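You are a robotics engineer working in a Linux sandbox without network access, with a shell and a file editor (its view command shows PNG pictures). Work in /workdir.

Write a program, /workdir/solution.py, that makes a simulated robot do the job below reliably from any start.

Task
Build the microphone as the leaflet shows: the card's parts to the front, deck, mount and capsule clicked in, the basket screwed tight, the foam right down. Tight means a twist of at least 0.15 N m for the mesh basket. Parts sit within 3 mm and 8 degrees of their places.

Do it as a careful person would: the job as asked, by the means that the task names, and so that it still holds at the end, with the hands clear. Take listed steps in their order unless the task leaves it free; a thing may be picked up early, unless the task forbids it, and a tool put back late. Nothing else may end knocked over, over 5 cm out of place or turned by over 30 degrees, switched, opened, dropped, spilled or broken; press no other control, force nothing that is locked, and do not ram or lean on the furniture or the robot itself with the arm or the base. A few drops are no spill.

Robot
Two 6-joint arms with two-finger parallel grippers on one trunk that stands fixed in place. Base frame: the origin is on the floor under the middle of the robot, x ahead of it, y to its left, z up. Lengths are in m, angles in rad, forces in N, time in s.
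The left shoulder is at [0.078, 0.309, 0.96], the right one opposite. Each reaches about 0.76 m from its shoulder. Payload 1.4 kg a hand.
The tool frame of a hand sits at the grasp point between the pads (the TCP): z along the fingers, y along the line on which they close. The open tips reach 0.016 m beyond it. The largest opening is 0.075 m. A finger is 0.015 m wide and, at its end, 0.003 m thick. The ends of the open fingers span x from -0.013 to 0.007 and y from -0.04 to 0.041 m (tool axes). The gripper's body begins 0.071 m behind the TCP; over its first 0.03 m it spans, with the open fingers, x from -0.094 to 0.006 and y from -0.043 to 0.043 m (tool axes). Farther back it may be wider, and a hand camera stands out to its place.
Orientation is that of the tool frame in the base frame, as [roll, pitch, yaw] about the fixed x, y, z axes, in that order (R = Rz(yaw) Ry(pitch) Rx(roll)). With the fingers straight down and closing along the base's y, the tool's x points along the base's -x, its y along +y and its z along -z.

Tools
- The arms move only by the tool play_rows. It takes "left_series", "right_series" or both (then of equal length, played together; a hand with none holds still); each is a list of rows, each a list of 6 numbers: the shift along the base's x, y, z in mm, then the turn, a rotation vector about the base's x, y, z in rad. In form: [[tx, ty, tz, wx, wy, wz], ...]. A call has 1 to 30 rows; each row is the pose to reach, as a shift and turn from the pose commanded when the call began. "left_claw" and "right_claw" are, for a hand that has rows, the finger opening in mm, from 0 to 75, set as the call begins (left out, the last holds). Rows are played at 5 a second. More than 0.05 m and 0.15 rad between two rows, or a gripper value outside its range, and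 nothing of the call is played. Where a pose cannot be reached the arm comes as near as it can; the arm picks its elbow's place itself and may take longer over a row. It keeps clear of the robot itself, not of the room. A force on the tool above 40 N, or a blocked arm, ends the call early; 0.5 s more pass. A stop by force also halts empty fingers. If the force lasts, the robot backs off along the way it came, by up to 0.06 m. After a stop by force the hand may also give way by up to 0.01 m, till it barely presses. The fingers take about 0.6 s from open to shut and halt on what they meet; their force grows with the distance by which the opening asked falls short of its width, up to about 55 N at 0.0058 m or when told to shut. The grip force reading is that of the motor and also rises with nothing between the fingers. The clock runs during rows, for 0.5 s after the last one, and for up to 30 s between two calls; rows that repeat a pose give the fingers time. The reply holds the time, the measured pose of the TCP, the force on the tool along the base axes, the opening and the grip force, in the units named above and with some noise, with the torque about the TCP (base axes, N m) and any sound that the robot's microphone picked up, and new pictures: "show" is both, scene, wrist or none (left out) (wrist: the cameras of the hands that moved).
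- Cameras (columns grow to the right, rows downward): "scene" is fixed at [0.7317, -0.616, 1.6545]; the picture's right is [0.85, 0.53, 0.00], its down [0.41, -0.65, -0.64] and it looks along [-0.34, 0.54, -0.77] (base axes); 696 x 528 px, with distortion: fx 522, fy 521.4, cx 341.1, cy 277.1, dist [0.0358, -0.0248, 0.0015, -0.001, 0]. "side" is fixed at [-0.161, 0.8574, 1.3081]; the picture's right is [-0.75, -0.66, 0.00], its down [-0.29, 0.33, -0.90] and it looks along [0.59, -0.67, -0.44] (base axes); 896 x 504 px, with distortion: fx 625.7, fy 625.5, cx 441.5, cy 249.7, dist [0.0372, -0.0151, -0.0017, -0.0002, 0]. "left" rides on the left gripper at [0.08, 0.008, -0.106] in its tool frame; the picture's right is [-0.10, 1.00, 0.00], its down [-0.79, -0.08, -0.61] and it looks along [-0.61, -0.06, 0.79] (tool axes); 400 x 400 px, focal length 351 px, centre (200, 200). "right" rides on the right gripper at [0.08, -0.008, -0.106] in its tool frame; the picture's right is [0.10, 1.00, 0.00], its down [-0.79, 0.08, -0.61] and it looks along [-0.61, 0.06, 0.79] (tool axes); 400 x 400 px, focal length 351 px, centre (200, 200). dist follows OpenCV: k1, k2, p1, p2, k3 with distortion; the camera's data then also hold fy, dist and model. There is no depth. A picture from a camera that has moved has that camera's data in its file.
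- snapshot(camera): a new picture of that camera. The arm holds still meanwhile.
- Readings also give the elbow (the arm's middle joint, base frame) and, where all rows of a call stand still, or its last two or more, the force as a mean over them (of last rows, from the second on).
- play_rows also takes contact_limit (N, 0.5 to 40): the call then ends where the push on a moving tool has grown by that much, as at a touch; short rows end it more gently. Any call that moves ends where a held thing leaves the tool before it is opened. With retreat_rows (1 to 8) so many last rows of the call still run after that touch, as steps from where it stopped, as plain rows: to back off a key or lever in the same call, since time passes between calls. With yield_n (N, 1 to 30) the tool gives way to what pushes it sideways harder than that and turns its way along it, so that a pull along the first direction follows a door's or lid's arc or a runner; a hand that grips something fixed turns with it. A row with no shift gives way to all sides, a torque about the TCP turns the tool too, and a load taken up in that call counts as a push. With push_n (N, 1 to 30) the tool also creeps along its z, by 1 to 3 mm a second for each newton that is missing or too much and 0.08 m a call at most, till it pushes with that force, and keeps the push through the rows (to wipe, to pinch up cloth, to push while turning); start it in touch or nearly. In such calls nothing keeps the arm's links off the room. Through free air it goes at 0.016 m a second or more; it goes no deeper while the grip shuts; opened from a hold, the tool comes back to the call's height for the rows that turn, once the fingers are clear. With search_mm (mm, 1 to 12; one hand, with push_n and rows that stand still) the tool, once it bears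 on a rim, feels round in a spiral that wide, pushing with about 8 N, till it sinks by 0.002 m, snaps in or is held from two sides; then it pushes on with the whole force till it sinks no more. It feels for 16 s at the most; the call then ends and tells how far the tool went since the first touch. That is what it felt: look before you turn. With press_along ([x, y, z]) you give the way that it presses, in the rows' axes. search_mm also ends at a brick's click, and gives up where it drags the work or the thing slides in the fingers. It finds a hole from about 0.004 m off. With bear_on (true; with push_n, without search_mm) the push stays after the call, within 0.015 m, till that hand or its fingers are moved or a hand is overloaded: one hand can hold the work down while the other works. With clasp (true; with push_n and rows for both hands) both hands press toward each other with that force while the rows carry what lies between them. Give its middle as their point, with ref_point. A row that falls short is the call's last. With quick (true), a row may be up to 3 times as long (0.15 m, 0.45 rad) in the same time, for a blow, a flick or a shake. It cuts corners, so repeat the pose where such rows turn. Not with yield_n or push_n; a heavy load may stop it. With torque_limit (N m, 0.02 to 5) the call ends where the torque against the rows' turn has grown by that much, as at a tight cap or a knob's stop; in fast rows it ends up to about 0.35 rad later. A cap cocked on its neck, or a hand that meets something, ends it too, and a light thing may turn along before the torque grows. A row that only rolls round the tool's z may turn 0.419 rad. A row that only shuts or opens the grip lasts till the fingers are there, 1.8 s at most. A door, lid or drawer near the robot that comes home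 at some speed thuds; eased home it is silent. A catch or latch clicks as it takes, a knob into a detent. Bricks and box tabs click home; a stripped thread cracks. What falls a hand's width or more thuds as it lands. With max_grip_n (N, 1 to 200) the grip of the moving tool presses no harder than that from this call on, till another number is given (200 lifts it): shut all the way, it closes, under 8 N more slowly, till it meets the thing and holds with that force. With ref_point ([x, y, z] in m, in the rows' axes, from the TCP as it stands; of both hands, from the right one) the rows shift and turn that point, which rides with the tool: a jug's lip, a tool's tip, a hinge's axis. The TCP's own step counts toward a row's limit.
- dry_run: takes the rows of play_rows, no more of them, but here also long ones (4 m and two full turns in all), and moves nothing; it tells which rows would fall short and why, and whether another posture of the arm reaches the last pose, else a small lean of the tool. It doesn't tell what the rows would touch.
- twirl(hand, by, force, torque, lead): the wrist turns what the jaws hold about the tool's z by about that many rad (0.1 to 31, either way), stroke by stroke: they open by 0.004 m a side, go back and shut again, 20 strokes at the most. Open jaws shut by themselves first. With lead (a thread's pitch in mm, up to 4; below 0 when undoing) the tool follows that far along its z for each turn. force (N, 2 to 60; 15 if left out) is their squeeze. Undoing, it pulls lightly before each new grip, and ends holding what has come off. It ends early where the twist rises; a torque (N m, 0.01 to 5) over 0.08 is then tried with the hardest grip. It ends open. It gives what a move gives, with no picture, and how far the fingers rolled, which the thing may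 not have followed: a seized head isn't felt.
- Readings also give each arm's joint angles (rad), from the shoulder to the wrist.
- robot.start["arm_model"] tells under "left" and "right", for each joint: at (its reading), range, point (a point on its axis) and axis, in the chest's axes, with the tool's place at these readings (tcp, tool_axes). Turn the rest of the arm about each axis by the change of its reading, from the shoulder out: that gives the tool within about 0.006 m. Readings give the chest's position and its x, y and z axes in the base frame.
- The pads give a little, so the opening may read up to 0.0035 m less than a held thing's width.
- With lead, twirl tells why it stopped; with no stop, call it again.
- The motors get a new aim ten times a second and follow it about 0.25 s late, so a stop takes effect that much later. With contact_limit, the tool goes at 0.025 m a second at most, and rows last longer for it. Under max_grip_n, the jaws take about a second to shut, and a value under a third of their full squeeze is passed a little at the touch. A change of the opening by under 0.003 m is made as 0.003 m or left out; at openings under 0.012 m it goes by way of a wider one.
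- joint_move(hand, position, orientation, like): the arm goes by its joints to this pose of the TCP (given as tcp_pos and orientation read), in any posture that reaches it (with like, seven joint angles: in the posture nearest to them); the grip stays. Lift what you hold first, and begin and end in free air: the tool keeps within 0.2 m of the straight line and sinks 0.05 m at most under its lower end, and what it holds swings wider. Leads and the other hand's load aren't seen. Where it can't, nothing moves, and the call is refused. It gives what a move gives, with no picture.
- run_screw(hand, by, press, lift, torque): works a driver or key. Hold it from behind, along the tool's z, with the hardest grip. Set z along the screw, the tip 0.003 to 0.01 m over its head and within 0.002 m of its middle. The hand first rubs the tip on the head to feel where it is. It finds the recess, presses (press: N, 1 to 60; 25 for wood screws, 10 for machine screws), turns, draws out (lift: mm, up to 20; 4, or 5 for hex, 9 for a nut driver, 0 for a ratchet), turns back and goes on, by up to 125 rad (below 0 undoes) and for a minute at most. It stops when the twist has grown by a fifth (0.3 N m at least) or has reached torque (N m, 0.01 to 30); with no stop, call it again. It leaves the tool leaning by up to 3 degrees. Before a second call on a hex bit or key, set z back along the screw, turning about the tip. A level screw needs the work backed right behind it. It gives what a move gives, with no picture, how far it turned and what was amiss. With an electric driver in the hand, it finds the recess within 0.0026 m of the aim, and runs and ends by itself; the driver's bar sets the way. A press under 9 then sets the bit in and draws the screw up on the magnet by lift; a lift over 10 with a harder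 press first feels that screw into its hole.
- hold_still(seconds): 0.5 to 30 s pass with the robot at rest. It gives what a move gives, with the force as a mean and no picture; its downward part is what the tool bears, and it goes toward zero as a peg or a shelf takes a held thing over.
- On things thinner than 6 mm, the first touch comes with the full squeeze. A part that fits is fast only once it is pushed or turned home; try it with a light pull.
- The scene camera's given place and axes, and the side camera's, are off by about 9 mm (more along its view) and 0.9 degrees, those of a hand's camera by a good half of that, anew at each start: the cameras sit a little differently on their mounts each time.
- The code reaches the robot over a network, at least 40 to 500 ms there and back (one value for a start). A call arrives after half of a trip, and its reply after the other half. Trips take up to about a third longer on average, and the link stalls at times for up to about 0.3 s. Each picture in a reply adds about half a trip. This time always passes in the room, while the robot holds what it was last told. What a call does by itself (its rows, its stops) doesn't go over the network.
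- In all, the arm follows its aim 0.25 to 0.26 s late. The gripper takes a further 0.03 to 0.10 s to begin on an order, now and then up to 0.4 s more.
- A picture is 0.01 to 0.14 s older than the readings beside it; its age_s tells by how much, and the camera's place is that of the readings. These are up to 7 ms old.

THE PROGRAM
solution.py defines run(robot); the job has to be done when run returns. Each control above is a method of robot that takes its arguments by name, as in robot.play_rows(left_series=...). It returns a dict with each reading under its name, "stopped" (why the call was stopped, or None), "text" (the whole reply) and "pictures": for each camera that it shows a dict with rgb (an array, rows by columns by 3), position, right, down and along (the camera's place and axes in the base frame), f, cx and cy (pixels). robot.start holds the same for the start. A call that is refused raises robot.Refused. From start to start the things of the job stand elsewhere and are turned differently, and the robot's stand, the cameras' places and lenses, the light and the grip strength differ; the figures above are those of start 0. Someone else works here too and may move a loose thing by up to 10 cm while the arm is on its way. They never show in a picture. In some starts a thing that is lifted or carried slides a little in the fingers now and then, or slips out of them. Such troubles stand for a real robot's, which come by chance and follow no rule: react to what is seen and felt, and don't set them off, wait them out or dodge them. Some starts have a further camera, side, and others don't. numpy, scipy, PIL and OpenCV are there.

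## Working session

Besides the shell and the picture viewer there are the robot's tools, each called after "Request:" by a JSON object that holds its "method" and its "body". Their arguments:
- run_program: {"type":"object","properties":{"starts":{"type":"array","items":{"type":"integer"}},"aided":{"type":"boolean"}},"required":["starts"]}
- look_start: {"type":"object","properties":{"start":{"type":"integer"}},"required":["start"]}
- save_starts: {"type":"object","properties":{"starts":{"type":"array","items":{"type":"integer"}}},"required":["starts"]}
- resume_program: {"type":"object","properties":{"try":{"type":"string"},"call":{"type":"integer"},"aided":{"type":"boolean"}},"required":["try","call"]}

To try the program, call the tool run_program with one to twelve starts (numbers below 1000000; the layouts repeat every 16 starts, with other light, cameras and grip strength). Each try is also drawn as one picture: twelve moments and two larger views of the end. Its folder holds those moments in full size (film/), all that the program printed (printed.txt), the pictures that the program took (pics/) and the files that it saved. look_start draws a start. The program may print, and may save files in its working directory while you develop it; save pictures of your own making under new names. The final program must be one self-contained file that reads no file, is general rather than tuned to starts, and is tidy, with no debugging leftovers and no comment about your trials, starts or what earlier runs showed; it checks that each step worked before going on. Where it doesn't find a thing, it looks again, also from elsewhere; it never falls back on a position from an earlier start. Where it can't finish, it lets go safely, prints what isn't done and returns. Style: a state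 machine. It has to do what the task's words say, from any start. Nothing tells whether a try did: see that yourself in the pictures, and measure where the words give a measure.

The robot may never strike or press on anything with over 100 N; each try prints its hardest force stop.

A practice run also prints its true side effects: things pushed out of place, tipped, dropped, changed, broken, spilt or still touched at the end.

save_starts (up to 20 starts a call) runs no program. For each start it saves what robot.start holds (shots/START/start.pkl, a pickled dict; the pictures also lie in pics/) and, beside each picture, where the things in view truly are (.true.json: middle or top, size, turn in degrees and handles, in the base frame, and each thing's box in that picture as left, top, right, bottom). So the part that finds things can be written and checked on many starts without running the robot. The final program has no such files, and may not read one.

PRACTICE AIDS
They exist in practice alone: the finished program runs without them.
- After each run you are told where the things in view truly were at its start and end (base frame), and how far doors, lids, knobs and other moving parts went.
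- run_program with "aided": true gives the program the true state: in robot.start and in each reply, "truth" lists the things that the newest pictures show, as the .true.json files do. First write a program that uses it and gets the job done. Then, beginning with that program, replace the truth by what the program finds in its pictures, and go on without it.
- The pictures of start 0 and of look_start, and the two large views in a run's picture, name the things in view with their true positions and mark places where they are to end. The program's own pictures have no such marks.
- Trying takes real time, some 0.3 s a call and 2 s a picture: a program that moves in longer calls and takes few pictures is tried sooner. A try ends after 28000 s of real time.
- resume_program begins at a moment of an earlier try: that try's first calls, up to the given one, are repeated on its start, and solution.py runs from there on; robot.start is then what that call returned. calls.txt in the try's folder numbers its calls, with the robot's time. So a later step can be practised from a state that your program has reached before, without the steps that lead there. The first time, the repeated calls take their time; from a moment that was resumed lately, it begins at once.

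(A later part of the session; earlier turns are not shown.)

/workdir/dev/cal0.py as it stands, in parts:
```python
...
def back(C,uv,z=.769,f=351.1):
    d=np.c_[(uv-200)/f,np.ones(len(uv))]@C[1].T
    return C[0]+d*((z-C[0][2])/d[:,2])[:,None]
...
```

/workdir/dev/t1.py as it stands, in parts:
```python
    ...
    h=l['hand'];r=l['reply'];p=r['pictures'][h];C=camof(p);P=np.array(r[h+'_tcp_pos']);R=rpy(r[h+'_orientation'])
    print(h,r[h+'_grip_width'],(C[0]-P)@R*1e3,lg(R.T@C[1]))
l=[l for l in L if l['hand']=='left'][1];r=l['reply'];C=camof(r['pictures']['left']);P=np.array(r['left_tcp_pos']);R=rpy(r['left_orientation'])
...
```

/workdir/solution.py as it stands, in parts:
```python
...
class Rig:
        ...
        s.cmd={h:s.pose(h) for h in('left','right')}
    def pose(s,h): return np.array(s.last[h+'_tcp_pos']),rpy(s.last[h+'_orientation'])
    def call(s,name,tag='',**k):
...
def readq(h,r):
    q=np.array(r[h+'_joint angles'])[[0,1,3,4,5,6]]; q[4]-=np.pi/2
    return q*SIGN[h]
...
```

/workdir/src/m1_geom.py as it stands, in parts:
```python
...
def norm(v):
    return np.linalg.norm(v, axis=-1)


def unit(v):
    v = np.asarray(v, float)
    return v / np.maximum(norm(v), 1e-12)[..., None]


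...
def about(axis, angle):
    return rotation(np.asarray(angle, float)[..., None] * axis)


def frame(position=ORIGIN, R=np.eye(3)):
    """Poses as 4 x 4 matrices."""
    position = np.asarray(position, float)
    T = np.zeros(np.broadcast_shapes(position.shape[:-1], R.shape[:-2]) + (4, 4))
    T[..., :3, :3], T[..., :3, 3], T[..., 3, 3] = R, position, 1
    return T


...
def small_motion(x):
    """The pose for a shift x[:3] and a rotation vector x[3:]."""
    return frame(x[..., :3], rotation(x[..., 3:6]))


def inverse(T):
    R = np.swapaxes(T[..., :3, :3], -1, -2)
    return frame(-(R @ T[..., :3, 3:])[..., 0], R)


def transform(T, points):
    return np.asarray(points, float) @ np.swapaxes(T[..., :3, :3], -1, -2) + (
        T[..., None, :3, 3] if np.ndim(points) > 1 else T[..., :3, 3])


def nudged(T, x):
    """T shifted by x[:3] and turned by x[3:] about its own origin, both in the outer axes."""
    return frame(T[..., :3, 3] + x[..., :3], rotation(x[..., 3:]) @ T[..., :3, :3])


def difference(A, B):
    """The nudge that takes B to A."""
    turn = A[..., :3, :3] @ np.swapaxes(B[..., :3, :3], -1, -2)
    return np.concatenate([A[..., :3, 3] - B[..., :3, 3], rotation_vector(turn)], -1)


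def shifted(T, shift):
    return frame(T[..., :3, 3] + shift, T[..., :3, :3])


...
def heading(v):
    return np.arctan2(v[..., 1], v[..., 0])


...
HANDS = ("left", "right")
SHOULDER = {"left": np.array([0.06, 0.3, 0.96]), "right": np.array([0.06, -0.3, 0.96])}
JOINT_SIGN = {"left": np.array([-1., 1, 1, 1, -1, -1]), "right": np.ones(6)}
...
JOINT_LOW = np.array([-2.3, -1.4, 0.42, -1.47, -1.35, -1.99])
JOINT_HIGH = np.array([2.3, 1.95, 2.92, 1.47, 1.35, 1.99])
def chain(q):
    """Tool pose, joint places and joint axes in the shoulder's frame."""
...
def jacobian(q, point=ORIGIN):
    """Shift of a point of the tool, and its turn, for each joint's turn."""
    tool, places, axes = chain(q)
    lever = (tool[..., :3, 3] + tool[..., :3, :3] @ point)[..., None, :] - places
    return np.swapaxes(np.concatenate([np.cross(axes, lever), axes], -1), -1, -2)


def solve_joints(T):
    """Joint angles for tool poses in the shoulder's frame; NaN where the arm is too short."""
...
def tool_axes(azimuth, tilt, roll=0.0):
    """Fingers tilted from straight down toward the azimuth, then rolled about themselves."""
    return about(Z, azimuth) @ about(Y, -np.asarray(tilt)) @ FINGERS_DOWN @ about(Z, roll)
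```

```bash
cd /workdir && cat > src/m2_arm.py <<'E'


# ----------------------------------------------------------------------------- the arms

STIFFNESS = np.array([80., 80, 80, 10, 10, 10])
FRICTION_LAG = np.array([5., 20, 20, 21, 18, 16]) * 1e-3
BACKLASH = np.array([2.7, 1.6, 0.7, 2.0, 2.2, 1.2]) * 1e-3
HAND_MASS_CENTRE = np.array([-0.03, 0, -0.1])
WIDE_OPEN = 0.075

# What the readings leave out: joint offsets, the shoulder's and the camera's seats, and sag.
ARM_ERROR_MEAN = np.r_[np.zeros(18), 0.025, 0.0, 0.15, 0.15, 0.15]
ARM_ERROR_SPREAD = np.r_[0.02, 0.02, 0.02, 0.045, 0.035, 0.035, [0.006] * 3, 0.006, 0.01, 0.002,
                         [0.004] * 3, [0.008] * 3, 0.02, 0.015, 0.05, 0.04, 0.03]


class Trouble(Exception):
    """A step did not work out."""


class Unknown:
    """A Gaussian belief about some numbers, with the best guess in value."""

    def __init__(self, spread, mean=0.0):
        self.root = np.diag(spread)
        self.mean = np.zeros(len(spread)) + mean
        self.value = self.mean.copy()


def bent_joints(motors, slack, errors):
    """True joint angles for motor angles, given the slack in the gears and the arm's errors."""
    tool, places, axes = chain(motors)
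    levers = transform(tool, HAND_MASS_CENTRE)[..., None, :] - places
    load = (axes * np.cross(levers, -Z)).sum(-1)
    return motors + slack + errors[..., :6] + load * np.insert(errors[..., 18:], 0, 0, -1)


class Arm:
    """One arm: its readings, its last command and the calibration that links them to the room."""

    def __init__(self, hand, reply):
        self.hand = hand
        self.errors = Unknown(ARM_ERROR_SPREAD, ARM_ERROR_MEAN)
        self.slack = np.zeros(6)
        self.motors = self.command = self._read_motors(reply)
        self.read(reply)
        picture = reply["pictures"][hand]
        camera = frame(picture["position"], np.array([picture[k] for k in ("right", "down", "along")]).T)
        self.mount = inverse(self.nominal_pose(self.motors)) @ camera
        self.held = None

    def _read_motors(self, reply):
        q = np.array(reply[self.hand + "_joint angles"])[[0, 1, 3, 4, 5, 6]]
        q = (q - [0, 0, 0, 0, np.pi / 2, 0]) * JOINT_SIGN[self.hand]
        roll, pitch, yaw = reply[self.hand + "_orientation"]
        pose = frame(reply[self.hand + "_tcp_pos"], about(Z, yaw) @ about(Y, pitch) @ about(X, roll))
        weight = np.array([7., 7, 7, 1, 1, 1])
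        A = np.vstack([jacobian(q) * weight[:, None], np.eye(6)])
        b = np.r_[difference(pose, self.nominal_pose(q)) * weight, np.zeros(6)]
        return q + np.linalg.lstsq(A, b, rcond=None)[0]

    def read(self, reply, passed=()):
        """Take in a reply; passed holds the motor angles on the way there."""
        motors = self._read_motors(reply)
        for step in np.diff([self.motors, *passed, motors], axis=0):
            self.slack = np.clip(self.slack - step, -BACKLASH, BACKLASH)
        self.motors = motors
        self.opening = reply[self.hand + "_grip_width"]
        self.force = np.array(reply[self.hand + "_contact_force"])
        self.torque = np.array(reply[self.hand + "_wrist_torque"])

    def nominal_pose(self, motors):
        return shifted(chain(motors)[0], SHOULDER[self.hand])

    def base(self, errors=None):
        errors = self.errors.value if errors is None else errors
        return shifted(small_motion(errors[..., 6:12]), SHOULDER[self.hand])

    def camera_seat(self, errors=None):
        errors = self.errors.value if errors is None else errors
        return self.mount @ small_motion(errors[..., 12:18])

    def joints(self):
        return bent_joints(self.motors, self.slack, self.errors.value)

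    def pose(self, q=None):
        return self.base() @ chain(self.joints() if q is None else q)[0]

    def motors_for(self, q):
        motors = q - self.errors.value[:6]
        return motors - (bent_joints(motors, 0, self.errors.value) - q)

    def solve(self, poses):
        """True joint angles for tool poses, and how far they stay within the joints' ranges."""
        q = solve_joints(inverse(self.base()) @ poses)
        motors = q - self.errors.value[:6]
        room = np.minimum(motors - JOINT_LOW, JOINT_HIGH - motors).min(-1)
        return np.nan_to_num(q), np.nan_to_num(room, nan=-1.0)


class Rig:
    """Both arms, driven in joint space through the robot's pose rows."""

    def __init__(self, robot):
        self.robot = robot
        self.reply = robot.start
        self.arms = {hand: Arm(hand, robot.start) for hand in HANDS}

    def other(self, arm):
        return next(a for a in self.arms.values() if a is not arm)

    def call(self, control, passed=None, **arguments):
        self.reply = getattr(self.robot, control)(**arguments)
        for arm in self.arms.values():
            arm.read(self.reply, (passed or {}).get(arm.hand, ()))
        return self.reply

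    def synchronise(self, arm):
        """Make the robot's idea of the commanded pose the same as this program's."""
        motors = np.clip(arm.motors, JOINT_LOW - 0.04, JOINT_HIGH + 0.04)
        T = arm.nominal_pose(motors)
        angles = [np.arctan2(T[2, 1], T[2, 2]), -np.arcsin(T[2, 0]), np.arctan2(T[1, 0], T[0, 0])]
        self.call("joint_move", hand=arm.hand, position=T[:3, 3].tolist(), orientation=[float(a) for a in angles],
                  like=list(self.reply[arm.hand + "_joint angles"]))
        arm.command = motors

    def play(self, arm, commands, expected=None, **options):
        """Play motor commands, one for each row. Returns why the robot stopped early, or None."""
        commands = np.clip(commands, JOINT_LOW - 0.04, JOINT_HIGH + 0.04)
        rows, marks = [arm.command], [0]
        for command in commands:
            step = difference(arm.nominal_pose(command), arm.nominal_pose(rows[-1]))
            parts = 1 + int(max(norm(step[:3]) / 0.042, norm(step[3:]) / 0.13))
            rows.extend(np.linspace(rows[-1], command, parts + 1)[1:])
            marks.append(len(rows) - 1)
        for first in range(1, len(rows), 30):
            batch = np.array(rows[first:first + 30])
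            series = difference(arm.nominal_pose(batch), arm.nominal_pose(arm.command)) * [1e3, 1e3, 1e3, 1, 1, 1]
            passed = [] if expected is None else [m for m, k in zip(expected, marks[1:]) if first <= k < first + 30]
            reply = self.call("play_rows", {arm.hand: passed}, **{arm.hand + "_series": series.tolist()}, **options)
            arm.command = batch[-1]
            if reply["stopped"] or "out of reach" in reply["text"]:
                arm.command = arm.motors
                return reply["stopped"] or "out of reach"
        return None

    def follow(self, arm, path, **options):
        """Move along true joint angles, leading each joint by what its friction holds back."""
        path = np.asarray(path)
        steps = np.diff([arm.joints(), *path], axis=0)
        way = np.sign(steps) * (np.abs(steps).sum(0) > 0.002)
        motors = arm.motors_for(path) + way * BACKLASH
        commands = motors + way * FRICTION_LAG
        return self.play(arm, [*commands, commands[-1], motors[-1]], motors[:-1], **options)

    def grip(self, arm, opening, force=200, rows=3):
        options = {arm.hand + "_claw": float(np.clip(opening, 0, WIDE_OPEN) * 1e3), "max_grip_n": force}
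        return self.play(arm, [arm.command] * rows, **options)
E
cat > src/m3_plan.py <<'E'


# ----------------------------------------------------------------------------- keeping clear

TABLE, MAT = 0.76, 0.769
FINGER_TIP, FINGER_FRONT = 0.0165, 0.0065
FINGER_LEVELS = np.array([FINGER_TIP, 0.008, -0.002, -0.012, -0.025, -0.039, -0.053, -0.068])


class Block:
    """A box, or a cylinder about its z axis, that is in the way."""

    def __init__(self, pose, half, round_=False):
        self.pose, self.half, self.round = pose, np.asarray(half, float), round_

    def distance(self, points):
        local = np.abs((points - self.pose[:3, 3]) @ self.pose[:3, :3])
        if self.round:
            beyond = np.stack([norm(local[..., :2]), local[..., 2]], -1) - self.half[1:]
        else:
            beyond = local - self.half
        return norm(np.maximum(beyond, 0)) + np.minimum(beyond.max(-1), 0)


def box_between(low, high, pose=np.eye(4)):
    low, high = np.array(low), np.array(high)
    return Block(pose @ frame((low + high) / 2), (high - low) / 2)


ROBOT_STAND = [box_between((-0.15, -0.45, 0), (0.13, 0.45, 0.91)), Block(frame((0, 0, 1)), (0.06, 0.06, 1), True)]
TABLE_TOP = box_between((0.2, -1, 0), (1.2, 1, TABLE))


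def finger_back(z):
    return -0.008 - 0.63 * (FINGER_TIP - z)


def finger_thickness(z):
    return np.interp(z, [-0.052, -0.012, FINGER_TIP], [0.025, 0.0078, 0.0025])


def finger_balls(opening):
    """Points on the edges and faces of both fingers, as balls of no size in the tool frame."""
    balls = []
    for z, side in itertools.product(FINGER_LEVELS, (-1, 1)):
        inner, outer = side * opening / 2, side * (opening / 2 + finger_thickness(z))
        balls += [(x, inner, z, 0) for x in np.linspace(finger_back(z), FINGER_FRONT, 3 if z > -0.02 else 5)]
        balls += [(FINGER_FRONT, outer, z, 0), (finger_back(z), (inner + outer) / 2, z, 0)]
    return np.array(balls)


def hand_balls(arm):
    """Balls that cover the gripper's body and its camera, in the tool frame."""
    camera = transform(arm.mount, [0, 0, -0.011])
    balls = [(x, y, -0.087, 0.018) for x in (-0.08, -0.055, -0.03, -0.006) for y in (-0.04, -0.013, 0.013, 0.04)]
    balls += [(-0.044, 0, z, 0.042) for z in (-0.12, -0.15)] + [(*camera, 0.032)]
    balls += [(*point, 0.017) for point in np.linspace([-0.005, 0, -0.15], camera, 4)[:-1]]
    return np.array(balls)


def placed_balls(arm, q, balls):
    """Centres and radii of the given tool-frame balls, followed by those that cover the arm's links."""
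    tool, places, _ = chain(q)
    links = [places[..., a, None, :] + (places[..., b, None, :] - places[..., a, None, :]) * t[:, None]
             for a, b, t in ((1, 2, np.linspace(0.3, 1, 4)), (2, 3, np.linspace(0.2, 1, 5)), (3, 4, np.ones(1)))]
    centres = np.concatenate([transform(tool, balls[:, :3]), *links], -2)
    return transform(arm.base(), centres), np.r_[balls[:, 3], [0.05] * 7, [0.043] * 3]


class Space:
    """The room as one arm meets it, with a given finger opening and load."""

    def __init__(self, arm, blocks, other=None, opening=None, load=None):
        self.arm, self.blocks = arm, blocks
        self.balls = np.vstack([finger_balls(arm.opening if opening is None else opening), hand_balls(arm)]
                               + ([] if load is None else [load]))
        self.other = other

    def clearance(self, q):
        q = np.asarray(q)
        if q.ndim > 1 and len(q) > 1000:
            return np.concatenate([self.clearance(part) for part in np.array_split(q, 1 + len(q) // 1000)])
        centres, radii = placed_balls(self.arm, q, self.balls)
        gap = np.min([(block.distance(centres) - radii).min(-1) for block in self.blocks], 0)
        outer = centres[..., :-10, :]
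        for block in ROBOT_STAND:
            gap = np.minimum(gap, (block.distance(outer) - radii[:-10]).min(-1))
        own = norm(outer[..., ::3, None, :] - centres[..., None, -10:-3, :]) - radii[:-10:3, None] - radii[-10:-3]
        gap = np.minimum(gap, own.min((-1, -2)) + 0.01)
        if self.other is not None:
            coarse = (radii > 0) | (np.arange(len(radii)) % 3 == 0)
            a, b = centres[..., coarse, :], self.other[0]
            apart = np.sqrt(np.maximum((a * a).sum(-1)[..., None] + (b * b).sum(-1) - 2 * a @ b.T, 0))
            gap = np.minimum(gap, (apart - radii[coarse, None] - self.other[1]).min((-1, -2)) - 0.012)
        return gap

    def is_free(self, a, b, margin):
        """Whether the straight joint path keeps the margin, which may be less close to its ends."""
        t = np.linspace(0, 1, 3 + int(travel(a, b) / 0.014))
        gaps = self.clearance(a + (b - a) * t[:, None])
        along = t * travel(a, b)
        needed = np.minimum(margin, np.minimum(gaps[0] + 0.2 * along, gaps[-1] + 0.2 * along[::-1]) - 0.002)
        return bool(np.all(gaps >= needed))

    def route(self, start, goal, margin=0.025):
        """Corners of a free joint path from start to goal, or None."""
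        if self.is_free(start, goal, margin):
            return [start, goal]
        random = np.random.default_rng(0)
        lift = np.array([0, -0.35, 0, 0.1, 0, 0])
        for spread in (0.12, 0.25, 0.45):
            share = random.uniform(0, 1, (250, 1))
            vias = start + (goal - start) * share + random.normal(size=(250, 6)) * spread
            vias = vias + lift * random.uniform(0, 5 * spread, (250, 1))
            vias = np.clip(vias, JOINT_LOW + 0.08, JOINT_HIGH - 0.08)
            vias = vias[self.clearance(vias) > margin + 0.003]
            vias = vias[np.argsort(travel(start, vias) + travel(vias, goal))][:30]
            outward, inward = [], []
            for via in vias:
                leaves, arrives = self.is_free(start, via, margin), self.is_free(via, goal, margin)
                if leaves and arrives:
                    return [start, via, goal]
                outward += [via] * leaves
                inward += [via] * arrives
            for a, b in itertools.product(outward[:5], inward[:5]):
                if self.is_free(a, b, margin):
                    return [start, a, b, goal]
        return None


def travel(a, b):
    """Roughly how far the hand goes between two sets of joint angles."""
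    return norm((np.asarray(b) - a) * [0.5, 0.5, 0.42, 0.26, 0.2, 0.13])


def sampled(corners, step):
    """A joint path cut into rows, slower at both ends."""
    lengths = np.r_[0, np.cumsum([travel(a, b) for a, b in zip(corners, corners[1:])])]
    t = np.linspace(0, 1, 3 + int(1.3 * lengths[-1] / step))[1:]
    along = (0.4 * t + 0.6 * t * t * (3 - 2 * t)) * lengths[-1]
    return np.stack([np.interp(along, lengths, column) for column in np.transpose(corners)], -1)


def camera_poses(arm, target, distances, pixel, count=1500):
    """Reachable joint angles at which the hand's camera has the target at that pixel, and the lines of sight."""
    random = np.random.default_rng(1)
    azimuth = heading(target - SHOULDER[arm.hand]) + random.uniform(-1.2, 1.2, count)
    axes = tool_axes(azimuth, random.uniform(-0.5, 1.6, count), random.uniform(-1.5, 1.5, count))
    seat = arm.camera_seat()
    ray = seat[:3, :3] @ unit([*((np.array(pixel) - 200) / 351), 1])
    spot = seat[:3, 3] + ray * random.uniform(*distances, (count, 1))
    q, room = arm.solve(frame(target - (axes @ spot[..., None])[..., 0], axes))
    return q[room > 0.05], (axes @ ray)[room > 0.05]
E
cat > dev/log.py <<'E'


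import pickle, time
np.set_printoptions(precision=1, suppress=True, linewidth=170)
LOG = []
TAG = ['']
_call = Rig.call
def _logged(self, control, passed=None, **arguments):
    r = _call(self, control, passed, **arguments)
    LOG.append(dict(name=control, tag=TAG[0], args=arguments, reply=r,
                    arms={h: dict(motors=a.motors.copy(), slack=a.slack.copy(), command=a.command.copy(), errors=a.errors.value.copy()) for h, a in self.arms.items()}))
    if r['stopped']: print('STOP', len(LOG), TAG[0], r['stopped'])
    return r
Rig.call = _logged
def save_log(robot, **more):
    pickle.dump(dict(start=robot.start, log=LOG, **more), open('log.pkl', 'wb'))
def truth(r):
    t = r.get('truth') or []
    t = t['things'] if isinstance(t, dict) else t
    return {x['name']: x for x in t}
E
cat > dev/e5.py <<'E'


def run(robot):
    rig = Rig(robot)
    unknown = [TABLE_TOP, box_between((0.29, -1, 0), (1.2, 1, 0.9)), box_between((0.33, 0.15, 0), (1.2, 1, 0.91)), box_between((0.38, 0.15, 0), (1.2, 1, 1.03))]
    def space(arm):
        o = rig.other(arm)
        return Space(arm, unknown, placed_balls(o, o.joints(), np.vstack([finger_balls(o.opening)[::3], hand_balls(o)])))
    def go(arm, q):
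        r = space(arm).route(arm.joints(), q)
        if r is None: print('no route'); return
        rig.follow(arm, sampled(r, 0.04))
    try:
        for arm in rig.arms.values():
            rig.synchronise(arm)
        for arm in rig.arms.values():
            s = np.sign(SHOULDER[arm.hand][1])
            go(arm, arm.solve(frame((0.24, 0.38 * s, 1.0), tool_axes(0, 0.1)))[0])
        for hand, targets in (('left', [(.45, .38), (.48, .24), (.42, .1), (.48, -.02), (.42, -.14)]), ('right', [(.45, -.48), (.48, -.35), (.42, -.22), (.48, -.08), (.42, .05)])):
            arm = rig.arms[hand]
            for k, t in enumerate(targets):
                q, sight = camera_poses(arm, np.array([*t, MAT]), (0.33, 0.42), (200, 95), 4000)
                gap = space(arm).clearance(q)
                side = np.array([np.cos(heading(np.array(t) - SHOULDER[hand][:2]) + (-1) ** k * 0.5), np.sin(heading(np.array(t) - SHOULDER[hand][:2]) + (-1) ** k * 0.5), -1.6])
                cost = -(sight @ unit(side)) * 3 + 0.3 * travel(arm.joints(), q) + 10 * (gap < 0.03)
                go(arm, q[cost.argmin()])
                TAG[0] = 'survey'; rig.call('snapshot', camera=hand); TAG[0] = ''
            s = np.sign(SHOULDER[arm.hand][1])
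            go(arm, arm.solve(frame((0.24, 0.38 * s, 1.0), tool_axes(0, 0.1)))[0])
    finally:
        save_log(robot)
E
cat src/m1_geom.py src/m2_arm.py src/m3_plan.py dev/log.py dev/e5.py > solution.py
cat > dev/fake.py <<'E'
"""Kinematic stand-in for the robot: checks that a program runs."""
import pickle,sys,copy,time,os
exec(open('solution.py').read())
class Fake:
    class Refused(Exception): pass
    def __init__(s,S):
        s.start=pickle.load(open(f'/workdir/shots/{S}/start.pkl','rb'));s.n=0
        s.T={h:Arm(h,s.start).nominal_pose(Arm(h,s.start).motors) for h in HANDS};s.w={h:.075 for h in HANDS}
    def reply(s):
        r=dict(s.start);s.n+=1;r['stopped']=None;r['text']=''
        for h,T in s.T.items():
            q=solve_joints(shifted(T,-SHOULDER[h]))*JOINT_SIGN[h];q[4]+=np.pi/2
            r[h+'_joint angles']=list(np.insert(q,2,0));r[h+'_tcp_pos']=list(T[:3,3]);r[h+'_orientation']=[np.arctan2(T[2,1],T[2,2]),-np.arcsin(T[2,0]),np.arctan2(T[1,0],T[0,0])];r[h+'_grip_width']=s.w[h]
        return r
    def play_rows(s,**k):
        for h in HANDS:
            if h+'_series' in k:
                a=np.array(k[h+'_series'])*[1e-3,1e-3,1e-3,1,1,1];assert len(a)<=30
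                P=nudged(s.T[h],np.vstack([np.zeros(6),a]));d=difference(P[1:],P[:-1]);assert norm(d[:,:3]).max()<.05 and norm(d[:,3:]).max()<.15
                s.T[h]=P[-1]
        return s.reply()
    def joint_move(s,**k): return s.reply()
    def snapshot(s,camera):
        print(camera,s.T[camera][:3,3]*1e3,s.T[camera][:3,2]*100,solve_joints(shifted(s.T[camera],-SHOULDER[camera]))*57.3);return s.reply()
os.chdir('/tmp');t=time.time();f=Fake(int(sys.argv[1]));run(f);print(f.n,'calls',time.time()-t)
E
python3 dev/fake.py 14
```

```text
left [ 307.9  312.9 1006.1] [ 31.7  16.8 -93.3] [  0.7 -13.7 110.5  64.3  -9.4 -23.9]
left [309.  316.4 991.1] [ 56.3  -4.8 -82.5] [ -5.  -32.6 131.9  46.3  -0.1  59.3]
left [307.8 113.5 978. ] [ 34.5 -23.1 -90.9] [-27.6 -12.4 120.6  47.3   2.6 -79.2]
left [ 394.    92.6 1029.2] [ 34.6 -14.9 -92.6] [-39.3  13.4  80.8  64.5  -5.9  50.7]
left [331.7 -84.3 985.9] [ 17.6 -31.3 -93.3] [-48.3  29.5  68.9  61.1   4.4 -66.3]
right [ 324.5 -467.6 1025.3] [ 27.6 -21.3 -93.7] [-23.   -3.8 100.1  63.9   5.  -55.5]
right [ 387.9 -306.8  995.4] [ 30.9   3.2 -95.1] [-10.4   0.3 102.7  59.6  -5.   60.7]
right [ 340.7 -300.4  977. ] [ 13.5  35.8 -92.4] [-12.1   7.   99.7  69.8 -22.2  -6.2]
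right [ 369.6 -116.7 1013.5] [ 22.6  25.7 -94. ] [20.8  8.  90.9 63.3 -9.2 53.5]
right [ 374.   -72.5 1004.9] [ 14.6  25.5 -95.6] [ 36.9  19.2  75.9  69.2  -6.6 -36.2]
27 calls 4.24465537071228
```

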